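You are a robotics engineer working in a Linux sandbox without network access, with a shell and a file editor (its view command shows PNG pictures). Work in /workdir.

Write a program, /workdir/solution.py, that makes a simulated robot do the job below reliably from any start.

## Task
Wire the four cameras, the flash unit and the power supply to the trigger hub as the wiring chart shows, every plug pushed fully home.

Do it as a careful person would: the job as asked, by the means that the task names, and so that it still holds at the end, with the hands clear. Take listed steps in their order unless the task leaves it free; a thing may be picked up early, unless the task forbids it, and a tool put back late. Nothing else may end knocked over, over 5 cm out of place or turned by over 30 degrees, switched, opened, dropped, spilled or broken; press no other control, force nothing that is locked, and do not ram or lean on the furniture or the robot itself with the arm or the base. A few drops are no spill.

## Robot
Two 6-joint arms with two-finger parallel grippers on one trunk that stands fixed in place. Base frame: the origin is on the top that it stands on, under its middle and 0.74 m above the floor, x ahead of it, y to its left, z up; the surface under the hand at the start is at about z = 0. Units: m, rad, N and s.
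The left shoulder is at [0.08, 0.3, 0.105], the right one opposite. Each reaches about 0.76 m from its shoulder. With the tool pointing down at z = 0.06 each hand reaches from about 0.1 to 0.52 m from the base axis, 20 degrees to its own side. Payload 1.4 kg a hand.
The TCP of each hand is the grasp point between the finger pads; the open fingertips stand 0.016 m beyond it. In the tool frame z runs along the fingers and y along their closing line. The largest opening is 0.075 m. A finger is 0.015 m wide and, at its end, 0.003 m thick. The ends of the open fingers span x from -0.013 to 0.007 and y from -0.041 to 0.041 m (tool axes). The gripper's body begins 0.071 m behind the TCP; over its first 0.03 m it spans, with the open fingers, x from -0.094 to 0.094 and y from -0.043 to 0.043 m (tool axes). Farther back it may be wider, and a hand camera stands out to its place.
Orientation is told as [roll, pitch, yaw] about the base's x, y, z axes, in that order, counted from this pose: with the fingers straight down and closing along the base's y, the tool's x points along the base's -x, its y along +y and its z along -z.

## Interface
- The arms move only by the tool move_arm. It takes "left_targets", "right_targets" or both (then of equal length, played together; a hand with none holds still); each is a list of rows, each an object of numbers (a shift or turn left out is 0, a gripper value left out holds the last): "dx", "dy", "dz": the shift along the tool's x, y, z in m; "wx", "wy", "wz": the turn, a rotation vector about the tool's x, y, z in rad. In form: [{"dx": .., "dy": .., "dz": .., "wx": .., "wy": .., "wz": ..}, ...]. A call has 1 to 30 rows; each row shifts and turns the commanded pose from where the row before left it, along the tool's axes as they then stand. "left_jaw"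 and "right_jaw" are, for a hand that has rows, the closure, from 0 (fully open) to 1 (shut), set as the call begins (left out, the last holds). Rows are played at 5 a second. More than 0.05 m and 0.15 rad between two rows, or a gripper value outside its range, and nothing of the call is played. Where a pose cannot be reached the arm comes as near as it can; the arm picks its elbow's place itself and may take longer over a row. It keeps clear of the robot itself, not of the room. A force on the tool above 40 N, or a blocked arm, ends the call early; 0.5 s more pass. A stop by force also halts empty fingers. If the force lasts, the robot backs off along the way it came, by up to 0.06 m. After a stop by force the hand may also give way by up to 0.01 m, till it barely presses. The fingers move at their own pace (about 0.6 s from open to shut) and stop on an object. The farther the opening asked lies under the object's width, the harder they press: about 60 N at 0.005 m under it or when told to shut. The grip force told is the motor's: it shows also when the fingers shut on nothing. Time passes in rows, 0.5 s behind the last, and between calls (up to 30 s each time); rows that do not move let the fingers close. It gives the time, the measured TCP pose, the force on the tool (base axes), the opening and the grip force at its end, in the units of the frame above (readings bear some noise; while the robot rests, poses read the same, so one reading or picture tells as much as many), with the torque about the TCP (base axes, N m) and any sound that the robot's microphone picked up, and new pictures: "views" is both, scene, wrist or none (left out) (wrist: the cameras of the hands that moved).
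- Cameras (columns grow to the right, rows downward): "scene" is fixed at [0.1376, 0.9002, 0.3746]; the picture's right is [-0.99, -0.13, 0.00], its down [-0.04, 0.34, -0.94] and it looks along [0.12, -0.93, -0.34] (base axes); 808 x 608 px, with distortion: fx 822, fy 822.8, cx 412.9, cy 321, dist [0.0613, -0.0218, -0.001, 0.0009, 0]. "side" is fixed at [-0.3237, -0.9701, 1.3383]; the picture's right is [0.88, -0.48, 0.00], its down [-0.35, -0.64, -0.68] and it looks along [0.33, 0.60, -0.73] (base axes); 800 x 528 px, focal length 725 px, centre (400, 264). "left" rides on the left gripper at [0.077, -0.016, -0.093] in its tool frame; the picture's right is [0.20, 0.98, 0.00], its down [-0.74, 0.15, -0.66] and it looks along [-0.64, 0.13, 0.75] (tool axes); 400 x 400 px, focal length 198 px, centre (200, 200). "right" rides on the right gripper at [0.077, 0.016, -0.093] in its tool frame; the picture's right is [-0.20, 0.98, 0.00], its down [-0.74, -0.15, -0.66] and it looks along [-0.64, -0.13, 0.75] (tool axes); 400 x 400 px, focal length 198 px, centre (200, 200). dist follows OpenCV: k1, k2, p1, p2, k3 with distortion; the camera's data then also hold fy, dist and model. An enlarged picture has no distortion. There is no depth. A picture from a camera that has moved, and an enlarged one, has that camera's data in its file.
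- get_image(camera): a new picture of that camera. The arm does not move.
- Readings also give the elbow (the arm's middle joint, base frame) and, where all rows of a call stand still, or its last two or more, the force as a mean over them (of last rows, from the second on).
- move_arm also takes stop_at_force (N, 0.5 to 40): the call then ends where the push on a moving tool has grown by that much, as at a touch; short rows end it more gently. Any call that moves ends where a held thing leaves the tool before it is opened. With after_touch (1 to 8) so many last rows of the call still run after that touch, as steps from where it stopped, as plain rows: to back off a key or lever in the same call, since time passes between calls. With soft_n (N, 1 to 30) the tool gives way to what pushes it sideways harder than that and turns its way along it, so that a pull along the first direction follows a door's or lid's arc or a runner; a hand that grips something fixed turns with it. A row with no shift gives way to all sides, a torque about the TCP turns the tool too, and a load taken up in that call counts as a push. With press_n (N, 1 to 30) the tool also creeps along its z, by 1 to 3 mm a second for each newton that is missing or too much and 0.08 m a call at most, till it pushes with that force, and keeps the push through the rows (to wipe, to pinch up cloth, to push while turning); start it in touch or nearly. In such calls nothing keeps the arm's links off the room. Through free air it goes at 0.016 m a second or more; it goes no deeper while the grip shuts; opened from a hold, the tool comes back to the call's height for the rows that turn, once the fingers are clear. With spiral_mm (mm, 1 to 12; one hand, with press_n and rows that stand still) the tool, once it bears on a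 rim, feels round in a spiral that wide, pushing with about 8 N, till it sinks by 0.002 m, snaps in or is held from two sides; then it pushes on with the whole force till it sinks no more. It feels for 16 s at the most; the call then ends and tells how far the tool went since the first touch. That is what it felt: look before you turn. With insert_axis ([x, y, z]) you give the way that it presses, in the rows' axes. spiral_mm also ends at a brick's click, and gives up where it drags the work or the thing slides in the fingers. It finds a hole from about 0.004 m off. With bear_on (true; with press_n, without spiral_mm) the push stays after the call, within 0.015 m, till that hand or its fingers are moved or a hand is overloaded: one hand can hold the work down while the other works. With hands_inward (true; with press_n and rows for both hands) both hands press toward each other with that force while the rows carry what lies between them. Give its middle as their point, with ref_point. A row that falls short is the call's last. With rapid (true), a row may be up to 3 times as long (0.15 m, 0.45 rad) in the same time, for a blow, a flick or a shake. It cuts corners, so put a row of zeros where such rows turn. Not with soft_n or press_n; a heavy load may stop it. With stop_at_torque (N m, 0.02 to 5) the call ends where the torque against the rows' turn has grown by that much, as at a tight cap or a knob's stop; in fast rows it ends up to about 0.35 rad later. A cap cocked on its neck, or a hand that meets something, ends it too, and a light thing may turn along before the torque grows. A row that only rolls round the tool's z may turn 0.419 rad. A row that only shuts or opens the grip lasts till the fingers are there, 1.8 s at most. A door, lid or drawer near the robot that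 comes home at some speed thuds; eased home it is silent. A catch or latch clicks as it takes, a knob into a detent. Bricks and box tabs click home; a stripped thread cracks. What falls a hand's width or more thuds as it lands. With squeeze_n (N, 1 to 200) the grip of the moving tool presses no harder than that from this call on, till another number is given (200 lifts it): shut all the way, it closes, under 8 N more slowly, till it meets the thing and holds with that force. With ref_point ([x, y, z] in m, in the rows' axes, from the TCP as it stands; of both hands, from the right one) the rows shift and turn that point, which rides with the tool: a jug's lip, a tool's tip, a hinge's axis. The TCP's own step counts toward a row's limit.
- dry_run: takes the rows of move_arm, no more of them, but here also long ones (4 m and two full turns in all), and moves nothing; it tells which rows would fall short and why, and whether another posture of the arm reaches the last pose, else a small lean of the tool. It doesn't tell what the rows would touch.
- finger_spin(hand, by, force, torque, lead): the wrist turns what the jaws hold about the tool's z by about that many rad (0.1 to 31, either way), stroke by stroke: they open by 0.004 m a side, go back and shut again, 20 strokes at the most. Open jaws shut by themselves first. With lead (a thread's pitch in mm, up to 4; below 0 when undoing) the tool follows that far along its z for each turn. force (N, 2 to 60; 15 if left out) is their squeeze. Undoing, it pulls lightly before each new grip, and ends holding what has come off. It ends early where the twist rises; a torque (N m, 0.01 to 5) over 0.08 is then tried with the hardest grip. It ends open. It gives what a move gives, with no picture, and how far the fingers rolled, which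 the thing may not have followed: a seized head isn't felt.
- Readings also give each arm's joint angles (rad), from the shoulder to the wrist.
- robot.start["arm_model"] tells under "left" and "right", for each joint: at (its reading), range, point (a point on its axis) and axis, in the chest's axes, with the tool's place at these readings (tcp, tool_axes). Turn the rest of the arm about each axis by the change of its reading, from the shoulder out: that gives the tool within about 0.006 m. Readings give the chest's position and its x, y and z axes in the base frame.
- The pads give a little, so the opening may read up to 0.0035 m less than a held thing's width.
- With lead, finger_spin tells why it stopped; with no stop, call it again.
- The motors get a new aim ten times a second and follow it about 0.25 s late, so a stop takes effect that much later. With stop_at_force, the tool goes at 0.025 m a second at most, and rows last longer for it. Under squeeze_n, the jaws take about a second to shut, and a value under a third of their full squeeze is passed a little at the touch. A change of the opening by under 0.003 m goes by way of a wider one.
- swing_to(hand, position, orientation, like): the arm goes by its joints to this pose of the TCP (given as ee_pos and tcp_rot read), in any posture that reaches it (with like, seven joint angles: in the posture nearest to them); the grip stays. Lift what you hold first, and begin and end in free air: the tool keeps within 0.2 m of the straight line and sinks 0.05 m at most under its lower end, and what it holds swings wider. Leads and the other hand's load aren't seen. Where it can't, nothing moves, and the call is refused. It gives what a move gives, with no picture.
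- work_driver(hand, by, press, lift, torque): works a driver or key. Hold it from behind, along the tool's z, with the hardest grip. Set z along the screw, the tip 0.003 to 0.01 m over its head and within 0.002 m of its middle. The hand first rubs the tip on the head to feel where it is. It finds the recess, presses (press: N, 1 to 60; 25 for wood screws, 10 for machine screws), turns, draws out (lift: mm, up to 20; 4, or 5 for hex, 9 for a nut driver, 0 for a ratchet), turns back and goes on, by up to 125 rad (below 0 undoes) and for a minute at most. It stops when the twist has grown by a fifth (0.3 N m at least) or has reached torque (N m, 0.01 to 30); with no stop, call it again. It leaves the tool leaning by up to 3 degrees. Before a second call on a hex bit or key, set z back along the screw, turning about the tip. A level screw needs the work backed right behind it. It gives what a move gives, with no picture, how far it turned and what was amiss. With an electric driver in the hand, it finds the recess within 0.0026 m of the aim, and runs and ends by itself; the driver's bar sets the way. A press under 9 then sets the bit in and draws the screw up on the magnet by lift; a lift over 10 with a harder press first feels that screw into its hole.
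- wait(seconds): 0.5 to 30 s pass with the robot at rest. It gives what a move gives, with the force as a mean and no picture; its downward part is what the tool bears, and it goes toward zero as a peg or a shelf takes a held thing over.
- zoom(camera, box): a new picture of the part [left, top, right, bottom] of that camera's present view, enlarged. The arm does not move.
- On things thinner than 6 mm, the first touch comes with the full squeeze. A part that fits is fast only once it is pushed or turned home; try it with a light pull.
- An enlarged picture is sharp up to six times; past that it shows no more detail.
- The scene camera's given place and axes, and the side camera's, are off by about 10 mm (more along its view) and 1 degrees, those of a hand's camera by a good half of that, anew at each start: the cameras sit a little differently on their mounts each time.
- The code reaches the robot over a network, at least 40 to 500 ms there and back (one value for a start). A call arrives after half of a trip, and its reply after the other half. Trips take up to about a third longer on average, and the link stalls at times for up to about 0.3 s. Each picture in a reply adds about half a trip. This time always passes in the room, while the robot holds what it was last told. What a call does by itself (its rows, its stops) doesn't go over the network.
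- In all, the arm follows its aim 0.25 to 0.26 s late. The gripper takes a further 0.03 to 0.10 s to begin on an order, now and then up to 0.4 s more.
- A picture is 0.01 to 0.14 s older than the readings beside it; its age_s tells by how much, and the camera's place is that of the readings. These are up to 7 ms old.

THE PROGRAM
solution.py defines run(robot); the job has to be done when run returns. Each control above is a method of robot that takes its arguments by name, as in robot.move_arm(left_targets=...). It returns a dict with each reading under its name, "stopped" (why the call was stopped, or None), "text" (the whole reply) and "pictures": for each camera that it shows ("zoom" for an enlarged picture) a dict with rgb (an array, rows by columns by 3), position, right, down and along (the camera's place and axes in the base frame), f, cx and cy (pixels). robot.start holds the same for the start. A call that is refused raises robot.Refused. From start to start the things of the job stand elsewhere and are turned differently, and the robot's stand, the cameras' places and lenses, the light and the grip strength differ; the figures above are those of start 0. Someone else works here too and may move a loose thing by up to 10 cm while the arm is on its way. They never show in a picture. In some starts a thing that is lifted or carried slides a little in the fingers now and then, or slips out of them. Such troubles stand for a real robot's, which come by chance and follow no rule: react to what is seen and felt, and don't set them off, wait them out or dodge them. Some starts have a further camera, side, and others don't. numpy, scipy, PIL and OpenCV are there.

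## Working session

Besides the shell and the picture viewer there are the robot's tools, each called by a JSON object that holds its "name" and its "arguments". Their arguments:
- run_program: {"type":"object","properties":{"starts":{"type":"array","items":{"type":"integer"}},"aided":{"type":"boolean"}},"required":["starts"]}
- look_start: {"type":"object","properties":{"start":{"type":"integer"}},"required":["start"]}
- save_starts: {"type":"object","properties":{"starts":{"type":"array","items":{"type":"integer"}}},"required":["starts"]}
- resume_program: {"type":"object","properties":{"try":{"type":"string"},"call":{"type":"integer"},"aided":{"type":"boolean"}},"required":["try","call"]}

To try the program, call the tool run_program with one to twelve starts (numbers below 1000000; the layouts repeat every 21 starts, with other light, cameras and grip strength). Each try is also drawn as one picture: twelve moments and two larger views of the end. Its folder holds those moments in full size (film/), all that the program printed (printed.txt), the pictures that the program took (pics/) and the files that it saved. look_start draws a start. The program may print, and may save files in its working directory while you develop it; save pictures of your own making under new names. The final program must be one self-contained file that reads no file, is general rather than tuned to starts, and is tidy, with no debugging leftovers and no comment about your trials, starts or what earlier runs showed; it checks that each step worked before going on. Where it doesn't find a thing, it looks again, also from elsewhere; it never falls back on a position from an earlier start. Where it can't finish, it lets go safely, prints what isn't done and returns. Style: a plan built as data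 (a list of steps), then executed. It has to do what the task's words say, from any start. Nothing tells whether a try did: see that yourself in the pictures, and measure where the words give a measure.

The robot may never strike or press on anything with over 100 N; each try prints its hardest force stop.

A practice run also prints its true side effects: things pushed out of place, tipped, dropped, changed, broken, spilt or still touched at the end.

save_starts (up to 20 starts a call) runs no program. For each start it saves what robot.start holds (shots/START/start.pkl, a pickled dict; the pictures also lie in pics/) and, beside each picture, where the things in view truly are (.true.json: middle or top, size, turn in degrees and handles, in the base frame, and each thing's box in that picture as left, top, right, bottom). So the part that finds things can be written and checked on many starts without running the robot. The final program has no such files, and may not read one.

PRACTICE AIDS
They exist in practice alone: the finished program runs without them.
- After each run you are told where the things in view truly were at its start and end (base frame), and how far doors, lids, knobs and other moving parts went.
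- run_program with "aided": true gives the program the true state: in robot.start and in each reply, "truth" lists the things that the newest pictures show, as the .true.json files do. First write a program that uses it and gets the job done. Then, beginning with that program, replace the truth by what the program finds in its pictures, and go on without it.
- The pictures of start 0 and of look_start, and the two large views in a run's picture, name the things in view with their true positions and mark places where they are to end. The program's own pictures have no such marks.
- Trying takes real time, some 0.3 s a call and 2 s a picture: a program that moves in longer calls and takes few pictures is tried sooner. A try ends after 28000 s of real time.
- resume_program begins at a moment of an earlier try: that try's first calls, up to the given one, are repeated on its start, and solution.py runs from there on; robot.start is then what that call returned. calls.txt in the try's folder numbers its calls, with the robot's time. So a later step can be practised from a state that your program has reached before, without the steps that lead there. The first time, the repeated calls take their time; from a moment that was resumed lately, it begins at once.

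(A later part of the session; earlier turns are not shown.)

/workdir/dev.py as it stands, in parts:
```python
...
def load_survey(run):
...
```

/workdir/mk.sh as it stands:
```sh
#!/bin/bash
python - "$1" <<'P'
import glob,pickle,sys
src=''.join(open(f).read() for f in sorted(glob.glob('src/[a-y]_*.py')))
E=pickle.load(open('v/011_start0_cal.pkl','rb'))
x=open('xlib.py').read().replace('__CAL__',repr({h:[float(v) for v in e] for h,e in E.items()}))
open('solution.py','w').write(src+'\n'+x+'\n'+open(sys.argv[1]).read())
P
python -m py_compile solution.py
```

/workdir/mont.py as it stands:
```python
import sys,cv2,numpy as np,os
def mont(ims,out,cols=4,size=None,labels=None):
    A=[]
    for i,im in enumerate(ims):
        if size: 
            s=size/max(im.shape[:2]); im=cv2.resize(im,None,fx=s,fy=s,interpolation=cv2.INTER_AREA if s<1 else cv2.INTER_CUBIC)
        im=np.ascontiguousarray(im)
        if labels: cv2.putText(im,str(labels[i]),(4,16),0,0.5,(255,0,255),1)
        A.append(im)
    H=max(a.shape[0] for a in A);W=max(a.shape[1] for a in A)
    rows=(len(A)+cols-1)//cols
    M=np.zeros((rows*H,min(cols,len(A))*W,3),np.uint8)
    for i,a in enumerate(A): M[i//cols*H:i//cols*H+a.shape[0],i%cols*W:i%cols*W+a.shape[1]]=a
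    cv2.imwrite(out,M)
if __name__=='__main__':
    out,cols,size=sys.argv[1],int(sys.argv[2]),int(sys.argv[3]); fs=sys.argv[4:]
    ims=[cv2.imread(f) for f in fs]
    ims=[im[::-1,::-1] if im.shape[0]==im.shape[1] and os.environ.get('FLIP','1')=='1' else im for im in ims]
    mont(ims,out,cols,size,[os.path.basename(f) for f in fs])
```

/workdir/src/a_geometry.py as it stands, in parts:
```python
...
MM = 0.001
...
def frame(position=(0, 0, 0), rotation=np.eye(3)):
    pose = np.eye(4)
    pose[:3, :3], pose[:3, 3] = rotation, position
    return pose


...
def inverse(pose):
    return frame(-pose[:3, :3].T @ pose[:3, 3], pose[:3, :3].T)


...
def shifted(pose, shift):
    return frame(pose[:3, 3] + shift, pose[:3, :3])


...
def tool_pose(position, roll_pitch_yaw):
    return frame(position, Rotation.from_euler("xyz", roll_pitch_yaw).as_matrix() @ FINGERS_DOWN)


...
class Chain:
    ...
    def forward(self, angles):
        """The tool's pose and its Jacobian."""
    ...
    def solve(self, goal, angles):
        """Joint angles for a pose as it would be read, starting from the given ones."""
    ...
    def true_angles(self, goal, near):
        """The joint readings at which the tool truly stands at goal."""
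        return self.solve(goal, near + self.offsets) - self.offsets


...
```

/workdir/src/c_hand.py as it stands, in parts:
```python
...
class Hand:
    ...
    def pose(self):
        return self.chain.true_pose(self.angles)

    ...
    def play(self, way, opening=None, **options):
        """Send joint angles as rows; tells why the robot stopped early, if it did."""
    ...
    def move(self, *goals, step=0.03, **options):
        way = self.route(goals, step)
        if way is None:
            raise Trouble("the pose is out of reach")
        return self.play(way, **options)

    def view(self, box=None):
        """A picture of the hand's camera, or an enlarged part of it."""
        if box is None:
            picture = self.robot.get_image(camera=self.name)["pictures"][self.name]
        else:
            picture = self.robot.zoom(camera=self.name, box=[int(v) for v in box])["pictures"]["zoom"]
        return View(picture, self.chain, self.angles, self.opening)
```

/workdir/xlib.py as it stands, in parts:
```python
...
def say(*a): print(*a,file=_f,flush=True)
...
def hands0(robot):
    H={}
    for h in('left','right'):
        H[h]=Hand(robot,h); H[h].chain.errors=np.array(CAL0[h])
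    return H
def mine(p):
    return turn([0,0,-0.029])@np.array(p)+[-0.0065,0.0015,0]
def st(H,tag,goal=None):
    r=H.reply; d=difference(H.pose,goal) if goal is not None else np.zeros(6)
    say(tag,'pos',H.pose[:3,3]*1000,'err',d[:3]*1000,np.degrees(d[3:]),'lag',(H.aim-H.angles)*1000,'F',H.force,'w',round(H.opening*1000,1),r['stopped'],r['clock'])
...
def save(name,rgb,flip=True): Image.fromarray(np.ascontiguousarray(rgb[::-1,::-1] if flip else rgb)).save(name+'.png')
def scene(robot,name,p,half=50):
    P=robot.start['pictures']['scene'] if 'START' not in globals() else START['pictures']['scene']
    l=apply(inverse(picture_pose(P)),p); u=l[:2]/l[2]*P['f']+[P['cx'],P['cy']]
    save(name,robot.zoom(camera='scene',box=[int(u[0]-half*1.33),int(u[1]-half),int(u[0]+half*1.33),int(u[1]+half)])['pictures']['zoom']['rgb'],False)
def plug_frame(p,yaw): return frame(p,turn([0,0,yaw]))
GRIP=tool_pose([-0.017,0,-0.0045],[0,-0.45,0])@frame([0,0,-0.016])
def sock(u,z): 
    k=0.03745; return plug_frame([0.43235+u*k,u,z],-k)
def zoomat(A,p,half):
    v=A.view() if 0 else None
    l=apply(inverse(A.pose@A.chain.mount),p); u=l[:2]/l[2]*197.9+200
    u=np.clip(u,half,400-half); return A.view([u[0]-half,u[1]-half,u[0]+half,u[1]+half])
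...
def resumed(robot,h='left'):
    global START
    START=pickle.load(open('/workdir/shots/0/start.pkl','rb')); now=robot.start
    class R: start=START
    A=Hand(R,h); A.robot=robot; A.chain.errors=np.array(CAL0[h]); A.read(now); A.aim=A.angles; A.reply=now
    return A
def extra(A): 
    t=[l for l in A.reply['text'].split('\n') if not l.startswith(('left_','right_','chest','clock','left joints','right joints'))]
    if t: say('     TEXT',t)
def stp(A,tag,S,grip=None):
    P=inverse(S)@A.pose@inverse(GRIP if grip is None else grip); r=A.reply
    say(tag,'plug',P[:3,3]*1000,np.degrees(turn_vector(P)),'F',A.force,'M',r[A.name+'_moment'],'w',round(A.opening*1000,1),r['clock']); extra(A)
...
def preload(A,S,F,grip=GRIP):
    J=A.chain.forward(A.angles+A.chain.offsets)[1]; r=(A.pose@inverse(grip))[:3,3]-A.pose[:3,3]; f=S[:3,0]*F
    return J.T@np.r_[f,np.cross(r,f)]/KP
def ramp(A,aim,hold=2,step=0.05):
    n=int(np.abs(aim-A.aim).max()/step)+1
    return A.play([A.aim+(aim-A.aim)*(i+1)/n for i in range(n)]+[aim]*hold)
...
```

```bash
cd /workdir && R=runs/017_start0; cut -c1-400 $R/dbg.txt
```

```text
--- 2.5 0
-12 plug [-13.79   2.84   0.36] [ 0.03 -0.05 -0.06] F [-3.5  0.3 -0.7] M [0.01, 0.04, 0.05] w 16.0 16.7
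spiral plug [ -9.84   2.46 -10.32] [ 5.72 15.71  0.94] F [-13.7   9.5  10.5] M [-0.57, -0.72, -0.05] w 15.8 35.8
     TEXT ['the left tool went since the first touch: [0.0025, 0.0013, 0.0051]']
after plug [ -9.84   2.47 -10.32] [ 5.84 15.71  0.92] F [-15.2   8.5  10.4] M [-0.57, -0.74, -0.09] w 15.8 37.0
back plug [-25.84   0.46 -20.04] [ 4.29 13.58  0.85] F [-2.6  0.9 -0.8] M [0.08, 0.14, 0.0] w 15.9 38.8
     TEXT ['stops so far: 1, the hardest at 40 N', 'stopped in row 3 (left hand): the force on the tool passed its limit at 40 N (the readings are from after the stop); the commanded pose is now the measured one']
--- -2.5 0
-12 plug [-11.79  -2.39   3.69] [ 0.02 -0.03  0.06] F [-4.1  0.4 -1.3] M [0.02, -0.05, 0.0] w 15.9 43.1
     TEXT ['stops so far: 1, the hardest at 40 N']
spiral plug [-10.74  -0.93 -18.5 ] [ 0.31 10.97 -0.01] F [-13.8  -1.1  -1.2] M [0.11, -0.44, 0.11] w 15.9 49.7
     TEXT ['the left tool went since the first touch: [0.0009, 0.0007, -0.0093]', 'stops so far: 1, the hardest at 40 N']
after plug [-10.74  -0.93 -18.6 ] [ 0.31 10.97 -0.01] F [-13.8  -2.   -0.9] M [0.15, -0.46, 0.12] w 15.9 50.9
     TEXT ['stops so far: 1, the hardest at 40 N']
back plug [-11.2   -0.03  -6.32] [-0.72 -4.72 -0.31] F [ 1.4 -0.7 -2.1] M [-0.02, 0.18, 0.05] w 15.9 52.7
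     TEXT ['stops so far: 1, the hardest at 40 N']
```

```bash
cd /workdir && cat > x3.py <<'E'
def run(robot):
    A=resumed(robot); S=sock(0.2572,0.0422)@frame([0,0.00125,0.0014]); A.aim=A.angles+np.array([-3.34,-15.24,3.98,-6.93,-7.42,-4.57])*MM
    rng=np.random.default_rng(0); B=np.array([1,1.3,1.2,1.2,1.2,1])*MM*np.array([1,1,-1,1,1,1])
    for name,pat in [('none',[0]),('12x10',[12*(1-i/12)*(-1)**i for i in range(10)]),('20x10',[20*(1-i/12)*(-1)**i for i in range(10)]),('30x10',[30*(1-i/11)*(-1)**i for i in range(10)]),('20x20',[20*(1-i/24)*(-1)**i for i in range(20)]),('slow14',[14*(1-(i//2)/9)*(-1)**(i//2) for i in range(16)])]:
        E=[];Q=[]
        for k in range(7):
            g=S@frame(np.array([-0.025,0,0])+rng.uniform(-2,2,3)*MM)@GRIP; q=A.chain.true_angles(g,A.angles)
            A.play([q+B*a for a in pat]+[q]); E.append((inverse(g@inverse(GRIP))@A.pose@inverse(GRIP))[:3,3]*1000); Q.append((A.angles-q)*1000)
        say(name,'mean',np.mean(E,0),'std',np.std(E,0),'q mean',np.mean(Q,0),'std',np.std(Q,0))
E
./mk.sh x3.py
```

```text
(no output)
```

{"name": "resume_program", "arguments": {"try": "runs/013_start0", "call": 17}}

```text
start 0: the program ran to its end; ended at 140 s after 42 calls; force stops 0; side effects: cr lead a is still touched; picture: runs/018_start0/film.png
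truly, at the start (base frame, m): power lead middle [0.245, 0.35, 0.003]; power plug middle [0.329, 0.421, 0.006], turned -68.0 degrees; power plug middle [0.355, 0.358, 0.006], turned -68.0 degrees; sync lead middle [0.253, -0.32, 0.003]; sync plug middle [0.356, -0.275, 0.006], turned -84.0 degrees; sync plug middle [0.362, -0.343, 0.006], turned -84.0 degrees; data lead middle [0.176, 0.259, 0.003]; data plug middle [0.284, 0.237, 0.006], turned -120.0 degrees; data plug middle [0.25, 0.178, 0.006], turned -120.0 degrees; data lead middle [0.216, 0.138, 0.003]; data plug middle [0.327, 0.121, 0.006], turned -122.0 degrees; data plug middle [0.291, 0.063, 0.006], turned -122.0 degrees; data lead middle [0.279, 0.052, 0.003]; data plug middle [0.387, 0.037, 0.006], turned -116.0 degrees; data plug middle [0.358, -0.024, 0.006], turned -116.0 degrees; data lead middle [0.256, -0.184, 0.003]
truly, at the end (base frame, m): power lead middle [0.245, 0.35, 0.003]; power plug middle [0.329, 0.421, 0.006], turned -68.0 degrees; power plug middle [0.355, 0.358, 0.006], turned -68.0 degrees; sync lead middle [0.253, -0.32, 0.003]; sync plug middle [0.356, -0.275, 0.006], turned -84.0 degrees; sync plug middle [0.362, -0.343, 0.006], turned -84.0 degrees; data lead middle [0.26, 0.288, 0.017]; data plug middle [0.398, 0.27, 0.048], turned -91.0 degrees; data plug middle [0.26, 0.178, 0.006], turned -145.0 degrees; data lead middle [0.216, 0.138, 0.003]; data plug middle [0.327, 0.121, 0.006], turned -121.0 degrees; data plug middle [0.291, 0.063, 0.006], turned -122.0 degrees; data lead middle [0.279, 0.052, 0.003]; data plug middle [0.387, 0.037, 0.006], turned -116.0 degrees; data plug middle [0.358, -0.024, 0.006], turned -116.0 degrees; data lead middle [0.256, -0.184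, 0.003]
```

```bash
cd /workdir && R=runs/018_start0; cut -c1-400 $R/dbg.txt
```

```text
none mean [ 0.58 -0.49 -1.72] std [1.22 0.88 1.09] q mean [ 2.64  8.43 -3.41 -0.08  2.96  1.46] std [2.57 5.24 4.72 5.03 1.37 2.82]
12x10 mean [-0.39  0.03 -0.78] std [0.61 0.47 0.67] q mean [-1.1   0.31  2.51 -1.86 -2.65 -3.45] std [1.37 3.16 2.18 1.55 1.4  1.54]
20x10 mean [-0.95  0.14 -1.27] std [0.7  0.33 0.41] q mean [-1.3  -0.03  4.4  -1.97 -3.   -5.22] std [1.28 1.37 2.09 2.65 1.88 1.67]
30x10 mean [-1.26  0.13 -1.13] std [0.79 0.5  0.34] q mean [-1.05 -1.71  5.75 -2.06 -2.42 -3.61] std [1.63 1.78 2.65 3.13 2.31 1.88]
20x20 mean [-1.46 -0.22 -1.76] std [0.4  0.32 0.45] q mean [-1.46 -2.19  9.11 -5.69 -5.11 -2.87] std [1.19 1.79 1.62 1.7  1.35 1.98]
slow14 mean [-1.96  0.56 -1.74] std [0.61 0.42 0.44] q mean [-2.21 -4.85 12.12 -6.75 -2.85 -4.6 ] std [0.6  1.81 1.53 2.78 1.64 1.17]
```

```bash
cd /workdir && cat >> xlib.py <<'E'
def rock(A,centre,amp=20,n=10):
    B=np.array([1,1.3,-1.2,1.2,1.2,1])*MM
    return A.play([centre+B*amp*(1-i/(n+2))*(-1)**i for i in range(n)]+[centre])
def twist_dir(A,tip):
    J=A.chain.forward(A.angles+A.chain.offsets)[1]; w=A.pose[:3,:3]@np.array([0.8,0.8,0.6]); return np.linalg.solve(J,np.r_[np.cross(w,A.pose[:3,3]-tip),w])
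def rock2(A,centre,tip,amp=20,n=10):
    B=twist_dir(A,tip)*MM
    return A.play([centre+B*amp*(1-i/(n+2))*(-1)**i for i in range(n)]+[centre])
E
cat > x3.py <<'E'
def run(robot):
    A=resumed(robot); S=sock(0.2572,0.0422)@frame([0,0.00125,0.0014]); A.aim=A.angles+np.array([-3.34,-15.24,3.98,-6.93,-7.42,-4.57])*MM
    say(twist_dir(A,S[:3,3]))
    for mode in (1,2):
      R=(lambda c: rock(A,c)) if mode==1 else (lambda c: rock2(A,c,S[:3,3],25))
      for y,z in [(0,0),(2,0),(-2,0),(0,2),(0,-2),(3,0),(0,3)]:
        say('---',mode,y,z)
        g=lambda x: A.chain.true_angles(S@frame([x*MM,y*MM,z*MM])@GRIP,A.angles)
        ramp(A,g(-28),0)
        R(g(-17)); A.aim=A.angles; stp(A,'free',S)
        R(g(-15)); A.aim=A.angles; stp(A,'free',S)
        pre=preload(A,S,1); base=g(-11.5)
        R(base+pre*2.5); stp(A,'F2.5',S)
        ramp(A,base+pre*7); stp(A,'F7',S)
        ramp(A,base,0)
E
./mk.sh x3.py
```

```text
(no output)
```

{"name": "resume_program", "arguments": {"try": "runs/013_start0", "call": 17}}

```text
start 0: the program ran to its end; ended at 185 s after 84 calls; force stops 0; side effects: cr lead a is still touched; picture: runs/019_start0/film.png
truly, at the start (base frame, m): power lead middle [0.245, 0.35, 0.003]; power plug middle [0.329, 0.421, 0.006], turned -68.0 degrees; power plug middle [0.355, 0.358, 0.006], turned -68.0 degrees; sync lead middle [0.253, -0.32, 0.003]; sync plug middle [0.356, -0.275, 0.006], turned -84.0 degrees; sync plug middle [0.362, -0.343, 0.006], turned -84.0 degrees; data lead middle [0.176, 0.259, 0.003]; data plug middle [0.284, 0.237, 0.006], turned -120.0 degrees; data plug middle [0.25, 0.178, 0.006], turned -120.0 degrees; data lead middle [0.216, 0.138, 0.003]; data plug middle [0.327, 0.121, 0.006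], turned -122.0 degrees; data plug middle [0.291, 0.063, 0.006], turned -122.0 degrees; data lead middle [0.279, 0.052, 0.003]; data plug middle [0.387, 0.037, 0.006], turned -116.0 degrees; data plug middle [0.358, -0.024, 0.006], turned -116.0 degrees; data lead middle [0.256, -0.184, 0.003]
truly, at the end (base frame, m): power lead middle [0.245, 0.35, 0.003]; power plug middle [0.329, 0.421, 0.006], turned -68.0 degrees; power plug middle [0.355, 0.358, 0.006], turned -68.0 degrees; sync lead middle [0.253, -0.32, 0.003]; sync plug middle [0.356, -0.275, 0.006], turned -84.0 degrees; sync plug middle [0.362, -0.343, 0.006], turned -84.0 degrees; data lead middle [0.269, 0.287, 0.021]; data plug middle [0.412, 0.268, 0.055], turned -91.0 degrees; data plug middle [0.26, 0.178, 0.006], turned -145.0 degrees; data lead middle [0.216, 0.138, 0.003]; data plug middle [0.327, 0.121, 0.006], turned -121.0 degrees; data plug middle [0.291, 0.063, 0.006], turned -122.0 degrees; data lead middle [0.279, 0.052, 0.003]; data plug middle [0.387, 0.037, 0.006], turned -116.0 degrees; data plug middle [0.358, -0.024, 0.006], turned -116.0 degrees; data lead middle [0.256, -0.184, 0.003]
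```

```bash
cd /workdir && R=runs/019_start0; cut -c1-75 $R/dbg.txt
```

```text
[-0.54  0.53 -0.93  1.11 -1.1  -1.05]
--- 1 0 0
free plug [-17.82  -0.75  -0.77] [-0.18  0.12 -0.39] F [1.8 0.  0.6] M [-0.
free plug [-14.81   0.74  -0.16] [ 0.23 -0.03  0.27] F [-1.   1.  -0.6] M [
F2.5 plug [-10.17  -0.19  -0.38] [-0.13 -0.28  0.15] F [-2.9  0.9 -1.8] M [
F7 plug [-8.3   0.02  0.12] [-0.21 -0.68  0.1 ] F [-6.  -0.1 -3.6] M [0.01,
--- 1 2 0
free plug [-18.02   2.63   0.23] [-0.08  0.12  0.12] F [ 0.4 -0.1 -0.1] M [
free plug [-14.61   1.83  -0.08] [0.12 0.02 0.22] F [ 0.1 -0.3  1.2] M [0.0
F2.5 plug [-11.08   2.02  -0.22] [-0.12 -0.17  0.1 ] F [-3.3  0.  -0.2] M [
F7 plug [-10.03   2.33   0.52] [-0.06 -0.46  0.06] F [-8.2 -0.2 -0.7] M [-0
--- 1 -2 0
free plug [-17.38  -2.68  -0.1 ] [ 0.02 -0.04 -0.46] F [-3.5  0.9 -2.5] M [
free plug [-14.62  -1.95  -0.91] [-0.09  0.07  0.01] F [-0.6  0.4 -1. ] M [
F2.5 plug [-10.15  -1.27  -0.05] [ 0.23 -0.37  0.16] F [-4.4  0.6 -2.3] M [
F7 plug [-8.08 -1.04  0.4 ] [ 0.15 -0.89  0.4 ] F [-7.6 -0.3 -3.4] M [0.06,
--- 1 0 2
free plug [-17.34   0.68   2.06] [ 0.03 -0.16  0.06] F [ 2.1 -0.2  0.1] M [
free plug [-15.38  -0.41   1.7 ] [0.01 0.25 0.06] F [-0.8  0.3 -0.8] M [0.0
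F2.5 plug [-11.05   0.31   3.81] [-0.02 -0.44  0.15] F [-1.9  0.1 -0.2] M [
F7 plug [-9.8   0.84  4.39] [-0.05 -0.79  0.18] F [-8.  -0.3 -1. ] M [-0.02
--- 1 0 -2
free plug [-16.2    0.37  -1.38] [-0.07 -0.28  0.01] F [-1.1  0.5 -0.4] M [
free plug [-15.05  -0.51  -2.1 ] [ 0.02  0.07 -0.  ] F [-2.4  0.5 -1. ] M [
F2.5 plug [-9.02  0.13 -0.48] [-0.06 -0.68  0.12] F [-2.6 -0.8  1.6] M [0.1
F7 plug [-7.97 -0.02  0.56] [-0.15 -0.96  0.24] F [-5.2  0.  -1.4] M [-0.03
--- 1 3 0
free plug [-16.28   4.07  -0.17] [ 0.04 -0.28  0.06] F [ 0.5  0.1 -1.2] M [
free plug [-16.18   2.48  -1.17] [0.11 0.41 0.11] F [-2.3 -0.3 -1.3] M [-0.
F2.5 plug [-11.15   3.75   1.3 ] [-0.32 -0.18  0.17] F [-0.7 -0.4  2.1] M [
F7 plug [-10.01   3.61   1.9 ] [-0.32 -0.41  0.28] F [-8.7  1.5 -0.8] M [0.
--- 1 0 3
free plug [-17.84   0.69   2.97] [-0.08  0.01  0.12] F [-2.6  0.   0.2] M [
free plug [-15.02  -0.28   2.93] [-0.08  0.01 -0.11] F [0.1 0.4 0.1] M [0.0
F2.5 plug [-10.95   0.64   4.62] [ 0.03 -0.28 -0.06] F [-2.1 -0.9  0.1] M [
F7 plug [-9.8   0.34  5.25] [ 0.04 -0.56  0.17] F [-8.4  0.4 -0.1] M [0.0, 
--- 2 0 0
free plug [-15.26  -0.23   2.95] [-0.06 -0.56  0.01] F [-0.2  0.4  0.8] M [
free plug [-15.54   0.52  -1.02] [0.02 0.13 0.06] F [-2.1 -0.3 -0.2] M [-0.
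F2.5 plug [-9.85 -0.78  0.26] [-0.33 -0.17 -0.  ] F [-1.9  0.8 -0.5] M [-0.
F7 plug [-8.   -1.34  0.65] [-0.32 -0.57  0.05] F [-4.9  0.5 -0.4] M [-0.03
--- 2 2 0
free plug [-16.68   2.07   0.79] [ 0.02 -0.05  0.17] F [-3.5  0.  -1.4] M [
free plug [-16.     1.64  -2.09] [ 0.01  0.46 -0.17] F [ 1.  -0.2  0. ] M [
F2.5 plug [-11.23   1.08   1.31] [-0.17 -0.23  0.07] F [-2.9  0.2 -0.3] M [
F7 plug [-9.89  1.25  1.88] [-0.21 -0.57  0.22] F [-8.6  1.1 -1.2] M [-0.01
--- 2 -2 0
free plug [-15.29  -2.36   2.18] [-0.18 -0.44  0.07] F [-0.3  0.4 -0.1] M [
free plug [-15.48  -2.45   0.14] [ 0.27 -0.03 -0.05] F [-2.  -0.5  0.1] M [
F2.5 plug [-10.98  -2.7   -0.32] [-0.24  0.01 -0.18] F [-5.2  0.6 -0.4] M [
F7 plug [-7.88 -1.1   0.8 ] [-0.06 -0.67  0.06] F [-6.1  2.  -2.1] M [-0.04
--- 2 0 2
free plug [-17.58   0.18   1.72] [-0.24  0.12  0.16] F [-2.2  0.  -0.5] M [
free plug [-14.05   0.5    1.54] [ 0.13 -0.04 -0.07] F [-0.8 -0.6 -0.9] M [
F2.5 plug [-10.94  -0.77   3.99] [-0.07 -0.39 -0.22] F [-3.1  0.1  0.4] M [
F7 plug [-9.72 -0.57  4.36] [-0.11 -0.56 -0.02] F [-5.8  1.   1.1] M [0.03,
--- 2 0 -2
free plug [-17.3   -0.32  -0.94] [ 0.03 -0.16 -0.17] F [ 1.   1.1 -0.2] M [
free plug [-14.85  -0.76  -2.36] [-0.19  0.01 -0.04] F [-0.5  0.   1. ] M [
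F2.5 plug [-9.32 -0.55  0.02] [ 0.04 -0.5  -0.06] F [-3.1  0.1 -0.3] M [-0.
F7 plug [-7.26 -0.01  0.64] [ 0.05 -0.96  0.17] F [-6.  -0.2 -0.1] M [0.01,
--- 2 3 0
free plug [-18.17   3.71  -0.94] [0.12 0.24 0.22] F [ 0.  -0.1 -0.1] M [0.0
free plug [-14.76   2.08   0.74] [-0.07 -0.17 -0.11] F [ 3.6 -0.5  0.7] M [
F2.5 plug [-11.06   2.4    1.22] [-0.18 -0.06  0.07] F [-3.8  0.   0.2] M [
F7 plug [-9.82  2.89  2.02] [-0.12 -0.28  0.21] F [-8.7  0.5 -0.3] M [0.02,
--- 2 0 3
free plug [-17.35   0.78   2.7 ] [0.02 0.13 0.06] F [-1.6  0.1  0. ] M [-0.
free plug [-14.93   0.14   3.11] [0.12 0.02 0.11] F [ 0.3 -0.1 -0.3] M [-0.
F2.5 plug [-10.94  -0.65   4.53] [-0.17 -0.28 -0.16] F [-3.   0.3  1. ] M [
F7 plug [-9.81 -0.48  5.1 ] [-0.17 -0.45 -0.04] F [-7.9  0.4  0. ] M [0.03,
```

```bash
cd /workdir && cat >> xlib.py <<'E'
def grip_at(back,pitch): return tool_pose([-back,0,-0.0045],[0,pitch,0])@frame([0,0,-0.016])
def pick0(A,c,yawdeg,tip,grip,zt=-0.0055):
    P=plug_frame(mine([*c,0])+[0,0,zt+0.006],np.radians(yawdeg+90)-0.029)@frame([(0.037+tip)/2-tip,0,0]); G=P@grip
    A.move(shifted(A.pose,[0,0,0.001]),shifted(G,[0,0,0.10]),shifted(G,[0,0,0.012]),opening=0.035)
    rock(A,A.aim); A.aim=A.angles
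    rock(A,A.chain.true_angles(G,A.angles),14); st(A,'down',G)
    A.play([A.aim]*2,opening=0); st(A,'closed',G)
    A.move(shifted(G,[0,0,0.05])); return P
def insert0(A,S,tip,grip,robot,name,pts=None):
    at=lambda x,y=0,z=0: A.chain.true_angles(S@frame([x*MM-tip,y*MM,z*MM])@grip,A.angles)
    where=lambda: (inverse(S)@A.pose@inverse(grip)@[tip,0,0,1])[:3]*1000
    A.move(S@frame([-tip-0.025,0,0])@grip); rock(A,at(-12)); A.aim=A.angles
    save(name+'_front',zoomat(A,S[:3,3],40).rgb)
    rock(A,at(-6)); A.aim=A.angles; say('free',where())
    pre=preload(A,S,1,grip); off=np.array([0,0,-1.]); x=0
    for y,z in pts or [(0,0),(0,0),(0,1.7),(0,-1.7),(1.7,0),(-1.7,0),(1.7,1.7),(-1.7,1.7),(1.7,-1.7),(-1.7,-1.7),(0,3.2),(0,-3.2)]:
        base=at(x,y+off[1],z+off[2]); rock(A,base+pre*2.5); w=where(); off-=0.7*(w-[0,y,z]); x=w[0]
        base=at(x,y+off[1],z+off[2]) if 0 else base
        ramp(A,base+pre*9); w2=where(); say(name,(y,z),w,w2,A.force); extra(A)
        if w2[0]-w[0]>2.8 or 'snap' in A.reply['text']: break
        ramp(A,base,0)
    else: return False
    F=9
    while 'snap' not in A.reply['text'] and F<24:
        F+=2; ramp(A,at(where()[0],*(w2[1:]))+pre*F); say('   F',F,where(),A.force); extra(A)
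    ramp(A,A.angles+pre*2); say('unloaded',where(),A.force); extra(A); save(name+'_home',zoomat(A,S[:3,3],40).rgb)
    ramp(A,A.angles-pre*3); say('pull',where(),A.force); extra(A)
    ramp(A,A.angles); A.play([A.aim]*2,opening=0.028); say('open',where(),A.force); extra(A); save(name+'_open',zoomat(A,S[:3,3],40).rgb)
    A.move(shifted(A.pose,[-0.01,0,0.03]),shifted(A.pose,[-0.05,0,0.06])); save(name+'_away',A.view().rgb)
    return True
E
cat > x4.py <<'E'
def run(robot):
    H=hands0(robot); g=grip_at(0.015,-0.35)
    A=H['left']; pick0(A,(0.355,0.358),-68,0.009,g); insert0(A,sock(0.3296,0.0425),0.009,g,robot,'pw'); scene(robot,'s1',[0.38,0.3,0.03],150)
    A=H['right']; pick0(A,(0.356,-0.275),-84,0.014,g,-0.004); insert0(A,sock(0.4-1678*0.0004,0.0438),0.014,g,robot,'sy')
E
./mk.sh x4.py
```

```text
(no output)
```

{"name": "run_program", "arguments": {"starts": [0]}}

```text
start 0: the program ran to its end; ended at 125 s after 68 calls; force stops 0; side effects: cr lead a is still touched; picture: runs/020_start0/film.png
truly, at the start (base frame, m): power lead middle [0.245, 0.35, 0.003]; power plug middle [0.329, 0.421, 0.006], turned -68.0 degrees; power plug middle [0.355, 0.358, 0.006], turned -68.0 degrees; sync lead middle [0.253, -0.32, 0.003]; sync plug middle [0.356, -0.275, 0.006], turned -84.0 degrees; sync plug middle [0.362, -0.343, 0.006], turned -84.0 degrees; data lead middle [0.176, 0.259, 0.003]; data plug middle [0.284, 0.237, 0.006], turned -120.0 degrees; data plug middle [0.25, 0.178, 0.006], turned -120.0 degrees; data lead middle [0.216, 0.138, 0.003]; data plug middle [0.327, 0.121, 0.006], turned -122.0 degrees; data plug middle [0.291, 0.063, 0.006], turned -122.0 degrees; data lead middle [0.279, 0.052, 0.003]; data plug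 middle [0.387, 0.037, 0.006], turned -116.0 degrees; data plug middle [0.358, -0.024, 0.006], turned -116.0 degrees; data lead middle [0.256, -0.184, 0.003]
truly, at the end (base frame, m): power lead middle [0.287, 0.336, 0.016]; power plug middle [0.33, 0.421, 0.006], turned -63.0 degrees; power plug middle [0.421, 0.34, 0.05], turned -90.0 degrees; sync lead middle [0.285, -0.283, 0.016]; sync plug middle [0.41, -0.261, 0.05], turned -90.0 degrees; sync plug middle [0.364, -0.343, 0.006], turned -96.0 degrees; data lead middle [0.176, 0.259, 0.003]; data plug middle [0.284, 0.237, 0.006], turned -120.0 degrees; data plug middle [0.25, 0.178, 0.006], turned -120.0 degrees; data lead middle [0.216, 0.138, 0.003]; data plug middle [0.327, 0.121, 0.006], turned -122.0 degrees; data plug middle [0.291, 0.063, 0.006], turned -122.0 degrees; data lead middle [0.279, 0.052, 0.003]; data plug middle [0.387, 0.037, 0.006], turned -116.0 degrees; data plug middle [0.358, -0.024, 0.006], turned -116.0 degrees; data lead middle [0.256, -0.184, 0.003]
```

```bash
cd /workdir && R=runs/020_start0; cut -c1-175 $R/dbg.txt;  rm v/a.png; FLIP=0 python mont.py v/a.png 4 400 $R/{pw,sy}_*.png $R/s1.png
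```

```text
down pos [352.85 345.72  12.33] err [ 0.2  -1.09  1.3 ] [ 0.14 -0.06  0.  ] lag [-5.28  3.44  1.93 -4.24 -3.87 -4.29] F [1.  0.3 0.5] w 35.1 None 8.1
closed pos [352.94 345.51  12.33] err [ 0.29 -1.29  1.3 ] [ 0.14 -0.06  0.  ] lag [-6.04  3.17  2.21 -4.33 -4.12 -5.02] F [0.1 0.2 0.4] w 10.6 None 9.2
free [-5.22 -0.41  2.45]
pw (0, 0) [-1.34 -0.07  2.41] [ 2.   -0.88  3.19] [-9.2 -0.9  1.5]
   F 11 [ 2.93 -1.44  3.56] [-15.6  -1.1  -3.2]
   F 13 [ 4.22 -1.35  3.56] [-16.4  -0.9  -1.6]
   F 15 [ 8.39 -1.46  3.94] [-19.   -1.   -2.2]
     TEXT ['heard: snap']
unloaded [ 5.26 -1.04  2.63] [-4.  -0.4 -0.5]
pull [ 3.7  -0.23  1.96] [ 3.3 -0.3  0.9]
open [ 4.63 -0.25  2.36] [ 0.1  0.1 -0.2]
down pos [ 332.83 -284.01   13.69] err [0.41 0.37 1.16] [-0.02 -0.27  0.24] lag [-1.48  4.58 -0.03  0.08  0.4   2.75] F [ 1.2 -1.1  1. ] w 35.0 None 42.4
closed pos [ 332.82 -284.07   13.69] err [0.41 0.31 1.16] [ 0.19 -0.25  0.09] lag [1.02 4.54 0.02 0.   3.79 1.38] F [-0.3  0.   1.5] w 10.7 None 43.5
free [-6.75 -0.22 -0.24]
sy (0, 0) [-0.64 -0.09  3.24] [ 1.31 -1.21  3.76] [-8.1  1.4  2. ]
sy (0, 0) [ 0.04 -0.16  2.63] [ 1.75 -0.63  3.66] [-13.   -0.5   1.4]
sy (0, 1.7) [-0.18 -0.31  3.06] [ 1.54 -0.97  4.  ] [-11.9  -1.1   1.3]
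sy (0, -1.7) [ 0.62 -0.62  2.68] [ 2.3  -1.03  3.47] [-14.4   1.1   3.3]
sy (1.7, 0) [0.16 1.22 2.68] [ 2.07 -0.21  3.41] [-15.3  -1.3   4.4]
sy (-1.7, 0) [ 1.06 -0.45  2.39] [ 2.77 -1.08  3.23] [-17.7   0.1   5.3]
sy (1.7, 1.7) [0.62 0.77 2.43] [ 2.64 -0.67  3.09] [-14.7  -1.4   8. ]
sy (-1.7, 1.7) [ 1.31 -0.42  2.58] [ 3.01 -1.13  3.32] [-14.8   0.8   6.7]
sy (1.7, -1.7) [ 1.62 -0.06  2.32] [ 3.22 -0.89  3.07] [-16.5  -1.4   7.1]
sy (-1.7, -1.7) [ 1.76 -0.61  1.94] [ 3.67 -1.08  2.88] [-19.    0.    9.5]
sy (0, 3.2) [ 1.61 -0.35  2.13] [ 3.51 -1.11  3.04] [-19.1  -0.9   7.8]
sy (0, -3.2) [ 2.08 -0.02  1.61] [ 3.7 -1.2  2.4] [-17.1   0.8  11.2]
```

View /workdir/v/a.png

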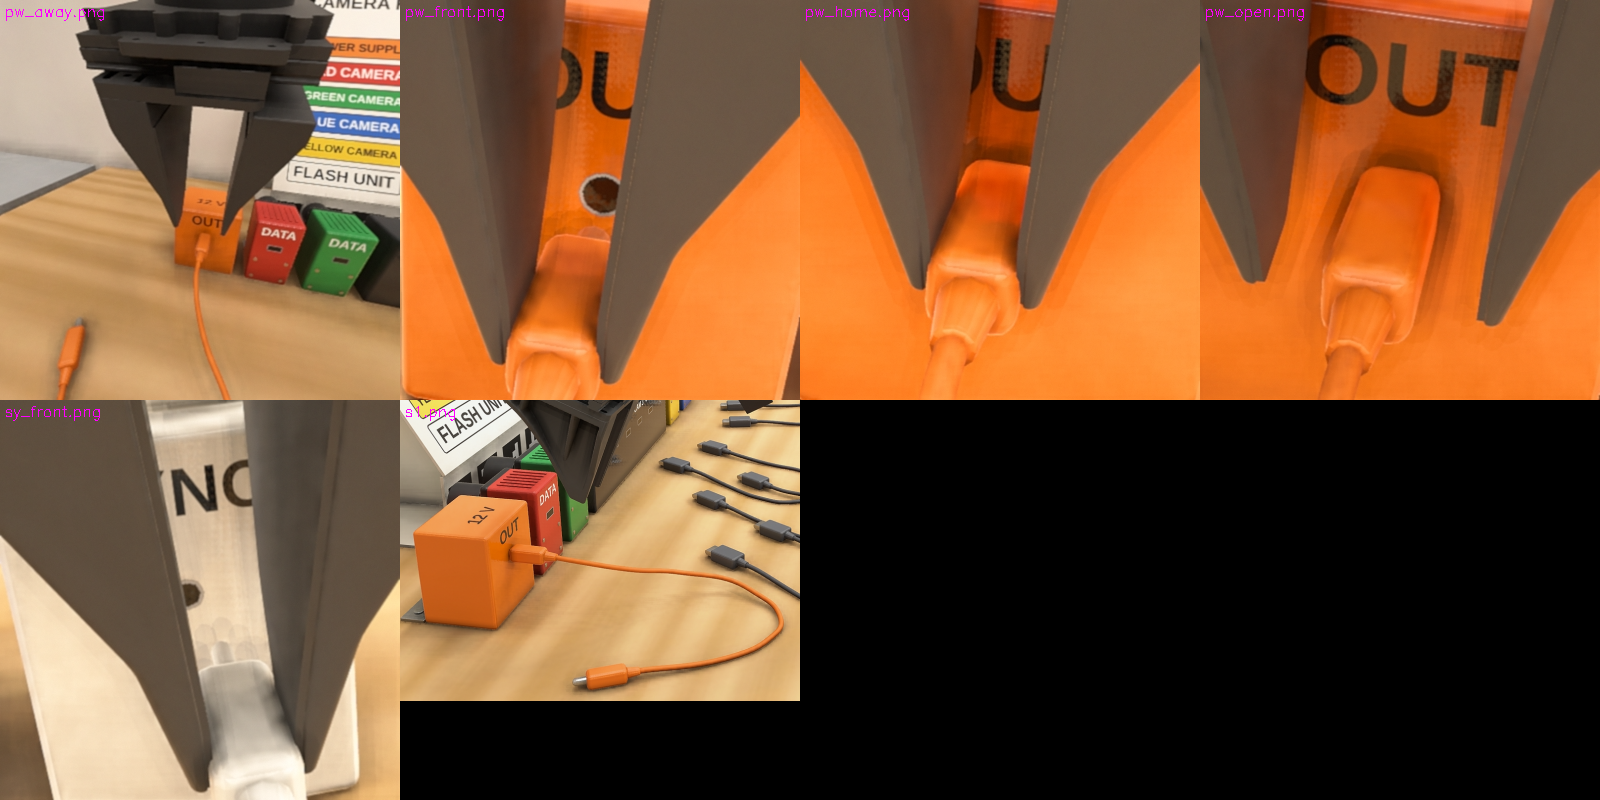

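View /workdir/runs/020_start0/film.png

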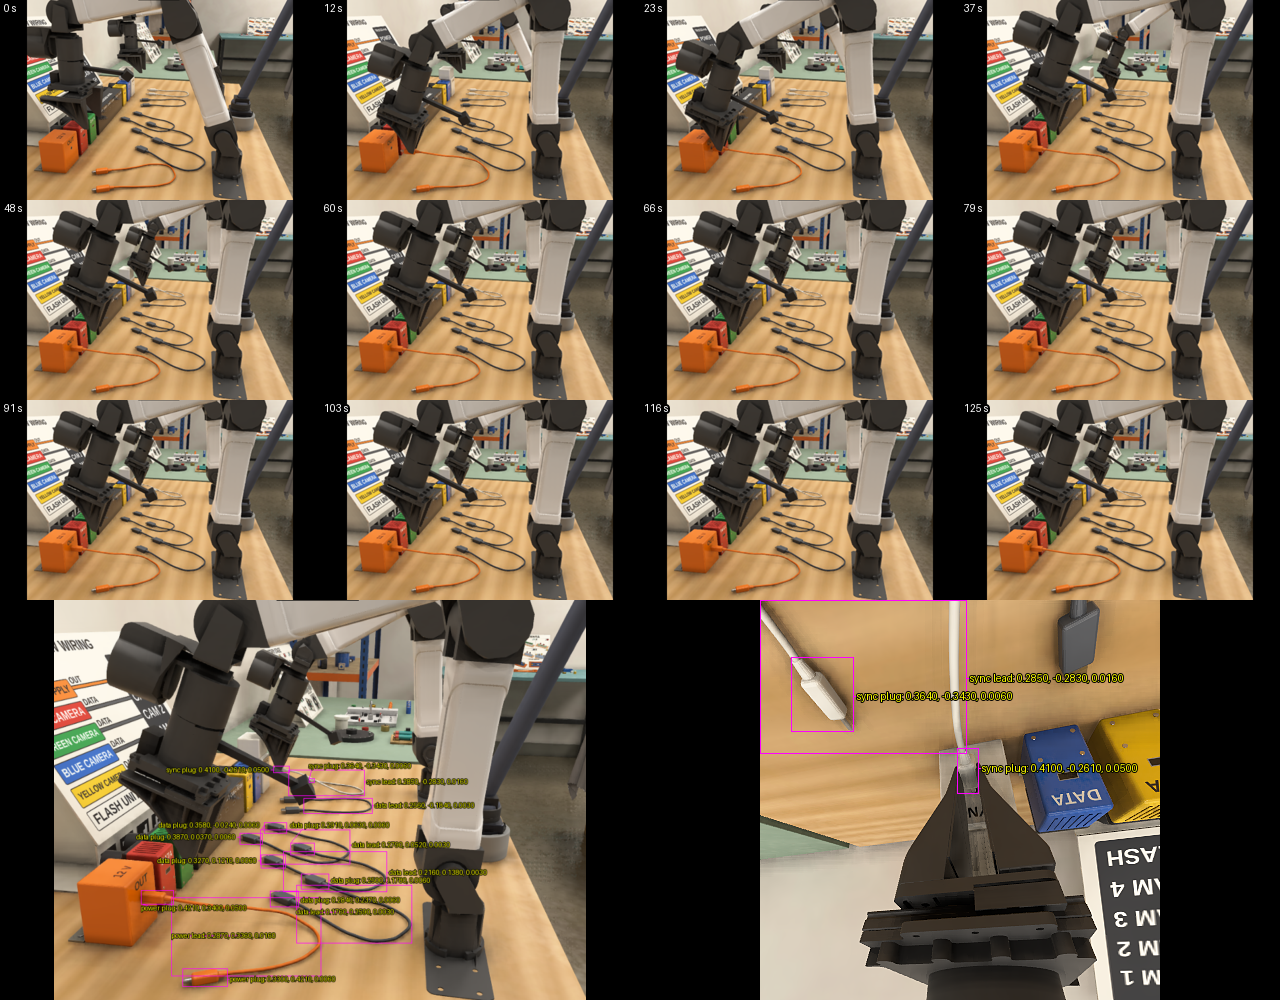

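```bash
cd /workdir && sed -n '24,38p' runs/020_start0/calls.txt | tr '\n' ';'; cat > x3.py <<'E'
def run(robot):
    A=resumed(robot,'right'); S=sock(0.4-1678*0.0004,0.0438); grip=grip_at(0.015,-0.35); tip=0.014
    at=lambda x,y=0,z=0: A.chain.true_angles(S@frame([x*MM-tip,y*MM,z*MM])@grip,A.angles)
    where=lambda: (inverse(S)@A.pose@inverse(grip)@[tip,0,0,1])[:3]*1000
    say(where()); pre=preload(A,S,1,grip)
    for y,z in [(0,-2),(0,0),(0,1),(0,2),(0,3),(0,4),(-1.5,2.5),(1.5,2.5),(-3,2.5),(0,2.5)]:
        ramp(A,at(-12,y,z),0); rock(A,at(-6,y,z)); A.aim=A.angles; rock(A,at(-5,y,z),14); A.aim=A.angles; w0=where()
        rock(A,at(2,y,z),14); w1=where(); base=A.angles
        rock(A,base+pre*2.5,14); w2=where()
        ramp(A,base+pre*8); say((y,z),w0,w1,w2,where(),A.force); extra(A)
        if (y,z)!=(0,2.5): ramp(A,base,0)
    F=8; w2=where()
    while 'snap' not in A.reply['text'] and F<26:
        F+=2; ramp(A,at(where()[0],*(w2[1:]))+pre*F); say('   F',F,where(),A.force); extra(A)
    ramp(A,A.angles+pre*2); say('unloaded',where(),A.force); extra(A)
    ramp(A,A.angles); A.play([A.aim]*2,opening=0.028); say('open',where(),A.force); extra(A)
    A.move(shifted(A.pose,[-0.01,0,0.03]),shifted(A.pose,[-0.05,0,0.06])); save('away',A.view().rgb)
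E
./mk.sh x3.py
```

```text
24 36.8 s move_arm;25 39.6 s move_arm;26 42.4 s move_arm;27 43.5 s move_arm;28 44.5 s move_arm;29 45.5 s move_arm;30 48.3 s move_arm;31 48.4 s zoom;32 51.3 s move_arm;33 54.1 s move_arm;34 55.9 s move_arm;35 57.5 s move_arm;36 60.2 s move_arm;37 62.0 s move_arm;38 63.6 s move_arm;
```

{"name": "resume_program", "arguments": {"try": "runs/020_start0", "call": 32}}

```text
start 0: the program ran to its end; ended at 220 s after 83 calls; force stops 0; side effects: none; picture: runs/021_start0/film.png
truly, at the start (base frame, m): power lead middle [0.245, 0.35, 0.003]; power plug middle [0.329, 0.421, 0.006], turned -68.0 degrees; power plug middle [0.355, 0.358, 0.006], turned -68.0 degrees; sync lead middle [0.253, -0.32, 0.003]; sync plug middle [0.356, -0.275, 0.006], turned -84.0 degrees; sync plug middle [0.362, -0.343, 0.006], turned -84.0 degrees; data lead middle [0.176, 0.259, 0.003]; data plug middle [0.284, 0.237, 0.006], turned -120.0 degrees; data plug middle [0.25, 0.178, 0.006], turned -120.0 degrees; data lead middle [0.216, 0.138, 0.003]; data plug middle [0.327, 0.121, 0.006], turned -122.0 degrees; data plug middle [0.291, 0.063, 0.006], turned -122.0 degrees; data lead middle [0.279, 0.052, 0.003]; data plug middle [0.387, 0.037, 0.006], turned -116.0 degrees; data plug middle [0.358, -0.024, 0.006], turned -116.0 degrees; data lead middle [0.256, -0.184, 0.003]
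truly, at the end (base frame, m): power lead middle [0.287, 0.336, 0.016]; power plug middle [0.33, 0.421, 0.006], turned -63.0 degrees; power plug middle [0.421, 0.34, 0.05], turned -90.0 degrees; sync lead middle [0.284, -0.275, 0.004]; sync plug middle [0.409, -0.26, 0.006], turned -97.0 degrees; sync plug middle [0.365, -0.342, 0.006], turned -102.0 degrees; data lead middle [0.176, 0.259, 0.003]; data plug middle [0.284, 0.237, 0.006], turned -120.0 degrees; data plug middle [0.25, 0.178, 0.006], turned -120.0 degrees; data lead middle [0.216, 0.138, 0.003]; data plug middle [0.327, 0.121, 0.006], turned -122.0 degrees; data plug middle [0.291, 0.063, 0.006], turned -122.0 degrees; data lead middle [0.279, 0.052, 0.003]; data plug middle [0.387, 0.037, 0.006], turned -116.0 degrees; data plug middle [0.358, -0.024, 0.006], turned -116.0 degrees; data lead middle [0.256, -0.184, 0.003]
```

```bash
cd /workdir && R=runs/021_start0; cut -c1-175 $R/dbg.txt
```

```text
[-6.37 -0.04 -0.64]
(0, -2) [-6.14 -0.23 -1.43] [-7.86 -1.04 -1.09] [-5.06 -1.54  0.72] [-0.89 -1.86  2.73] [-13.   -0.9  -1.7]
(0, 0) [-4.43 -0.94 -0.71] [-4.7  -0.94  0.46] [-1.05 -0.86  3.01] [ 0.56 -1.32  3.76] [-10.8  -1.   -2. ]
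(0, 1) [-4.6  -0.31  0.84] [-2.27 -0.93  2.35] [-0.18 -1.07  4.82] [ 1.84 -2.42  5.45] [-5.8  0.7  0.6]
(0, 2) [-2.97 -0.2   3.32] [-1.72 -0.75  2.89] [-0.63 -1.59  3.6 ] [ 0.97 -2.34  4.14] [-11.4  -0.6  -1.6]
(0, 3) [-5.75 -0.28  3.11] [-1.09 -0.37  3.42] [ 1.22 -1.46  5.35] [ 2.83 -2.28  6.1 ] [-10.2  -0.6   0. ]
(0, 4) [-3.98  0.42  5.55] [-0.72 -0.74  4.54] [ 0.69 -1.27  6.23] [ 2.18 -1.49  6.65] [-11.4  -1.6  -0.7]
(-1.5, 2.5) [-5.   -2.08  1.68] [-1.85 -2.21  3.02] [ 0.44 -3.18  4.9 ] [ 1.74 -3.78  5.62] [-8.9 -0.5 -0.4]
(1.5, 2.5) [-3.92  1.25  2.87] [-1.33  0.5   3.07] [ 0.21 -0.58  4.51] [ 1.92 -1.12  5.44] [-9.6  0.1 -2.1]
(-3, 2.5) [-4.56 -2.05  4.18] [-2.49 -2.79  2.65] [-1.09 -2.43  3.85] [ 0.62 -3.64  4.39] [-11.    0.2  -0.7]
(0, 2.5) [-3.99  0.15  2.82] [-2.28 -0.53  2.33] [-1.15 -1.51  3.59] [ 0.77 -2.85  4.42] [-9.7 -0.5 -1.8]
   F 10 [ 1.95 -3.14  4.92] [-11.5   0.3  -0.4]
   F 12 [ 2.49 -3.61  5.35] [-14.   2.  -1.]
   F 14 [ 3.54 -3.51  5.9 ] [-20.6   0.4  -2.9]
   F 16 [ 5.99 -3.17  8.31] [-23.2   0.4  -3.4]
   F 18 [ 6.53 -3.49  8.54] [-27.    0.9  -3.3]
   F 20 [ 7.26 -3.47  8.98] [-27.6   1.4  -3.2]
   F 22 [-12.1   -3.54   3.21] [-0.8  0.3  0.7]
     TEXT ['stops so far: 1', 'stopped in row 3 (right hand): the arm was blocked (hand on something outside); the commanded pose is now the measured one']
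   F 24 [-15.83  -3.46   3.82] [-1.4  0.7 -0.5]
     TEXT ['stops so far: 2', 'stopped in row 15 (right hand): the arm was blocked; the commanded pose is now the measured one']
   F 26 [-13.21  -2.86   5.31] [-3.2  0.7 -0.8]
     TEXT ['stops so far: 3', 'stopped in row 14 (right hand): the arm was blocked; the commanded pose is now the measured one']
unloaded [ 2.1  -1.1  11.25] [-2.6  1.3  0.7]
     TEXT ['stops so far: 3']
open [12.71  0.21 15.41] [-2.6  0.5 -0.1]
     TEXT ['stops so far: 3']
```

```bash
cd /workdir && cat > t2.py <<'E'
from dev import *
ims=[]
for run in ('011_start0','011_start9'):
    st,ch,S=load_survey(run)
    ims+=[S['right'][i][0].rgb[::-1,::-1,::-1] for i in (7,8,9)]+[S['right'][0][1].rgb[::-1,::-1,::-1]]
mont(ims,'v/a.png',4,480)
E
rm v/a.png; python t2.py; ls runs/021_start0/film
```

```text
00_0s.png
01_17s.png
02_37s.png
03_48s.png
04_66s.png
05_85s.png
06_103s.png
07_123s.png
08_147s.png
09_165s.png
10_195s.png
11_220s.png
```

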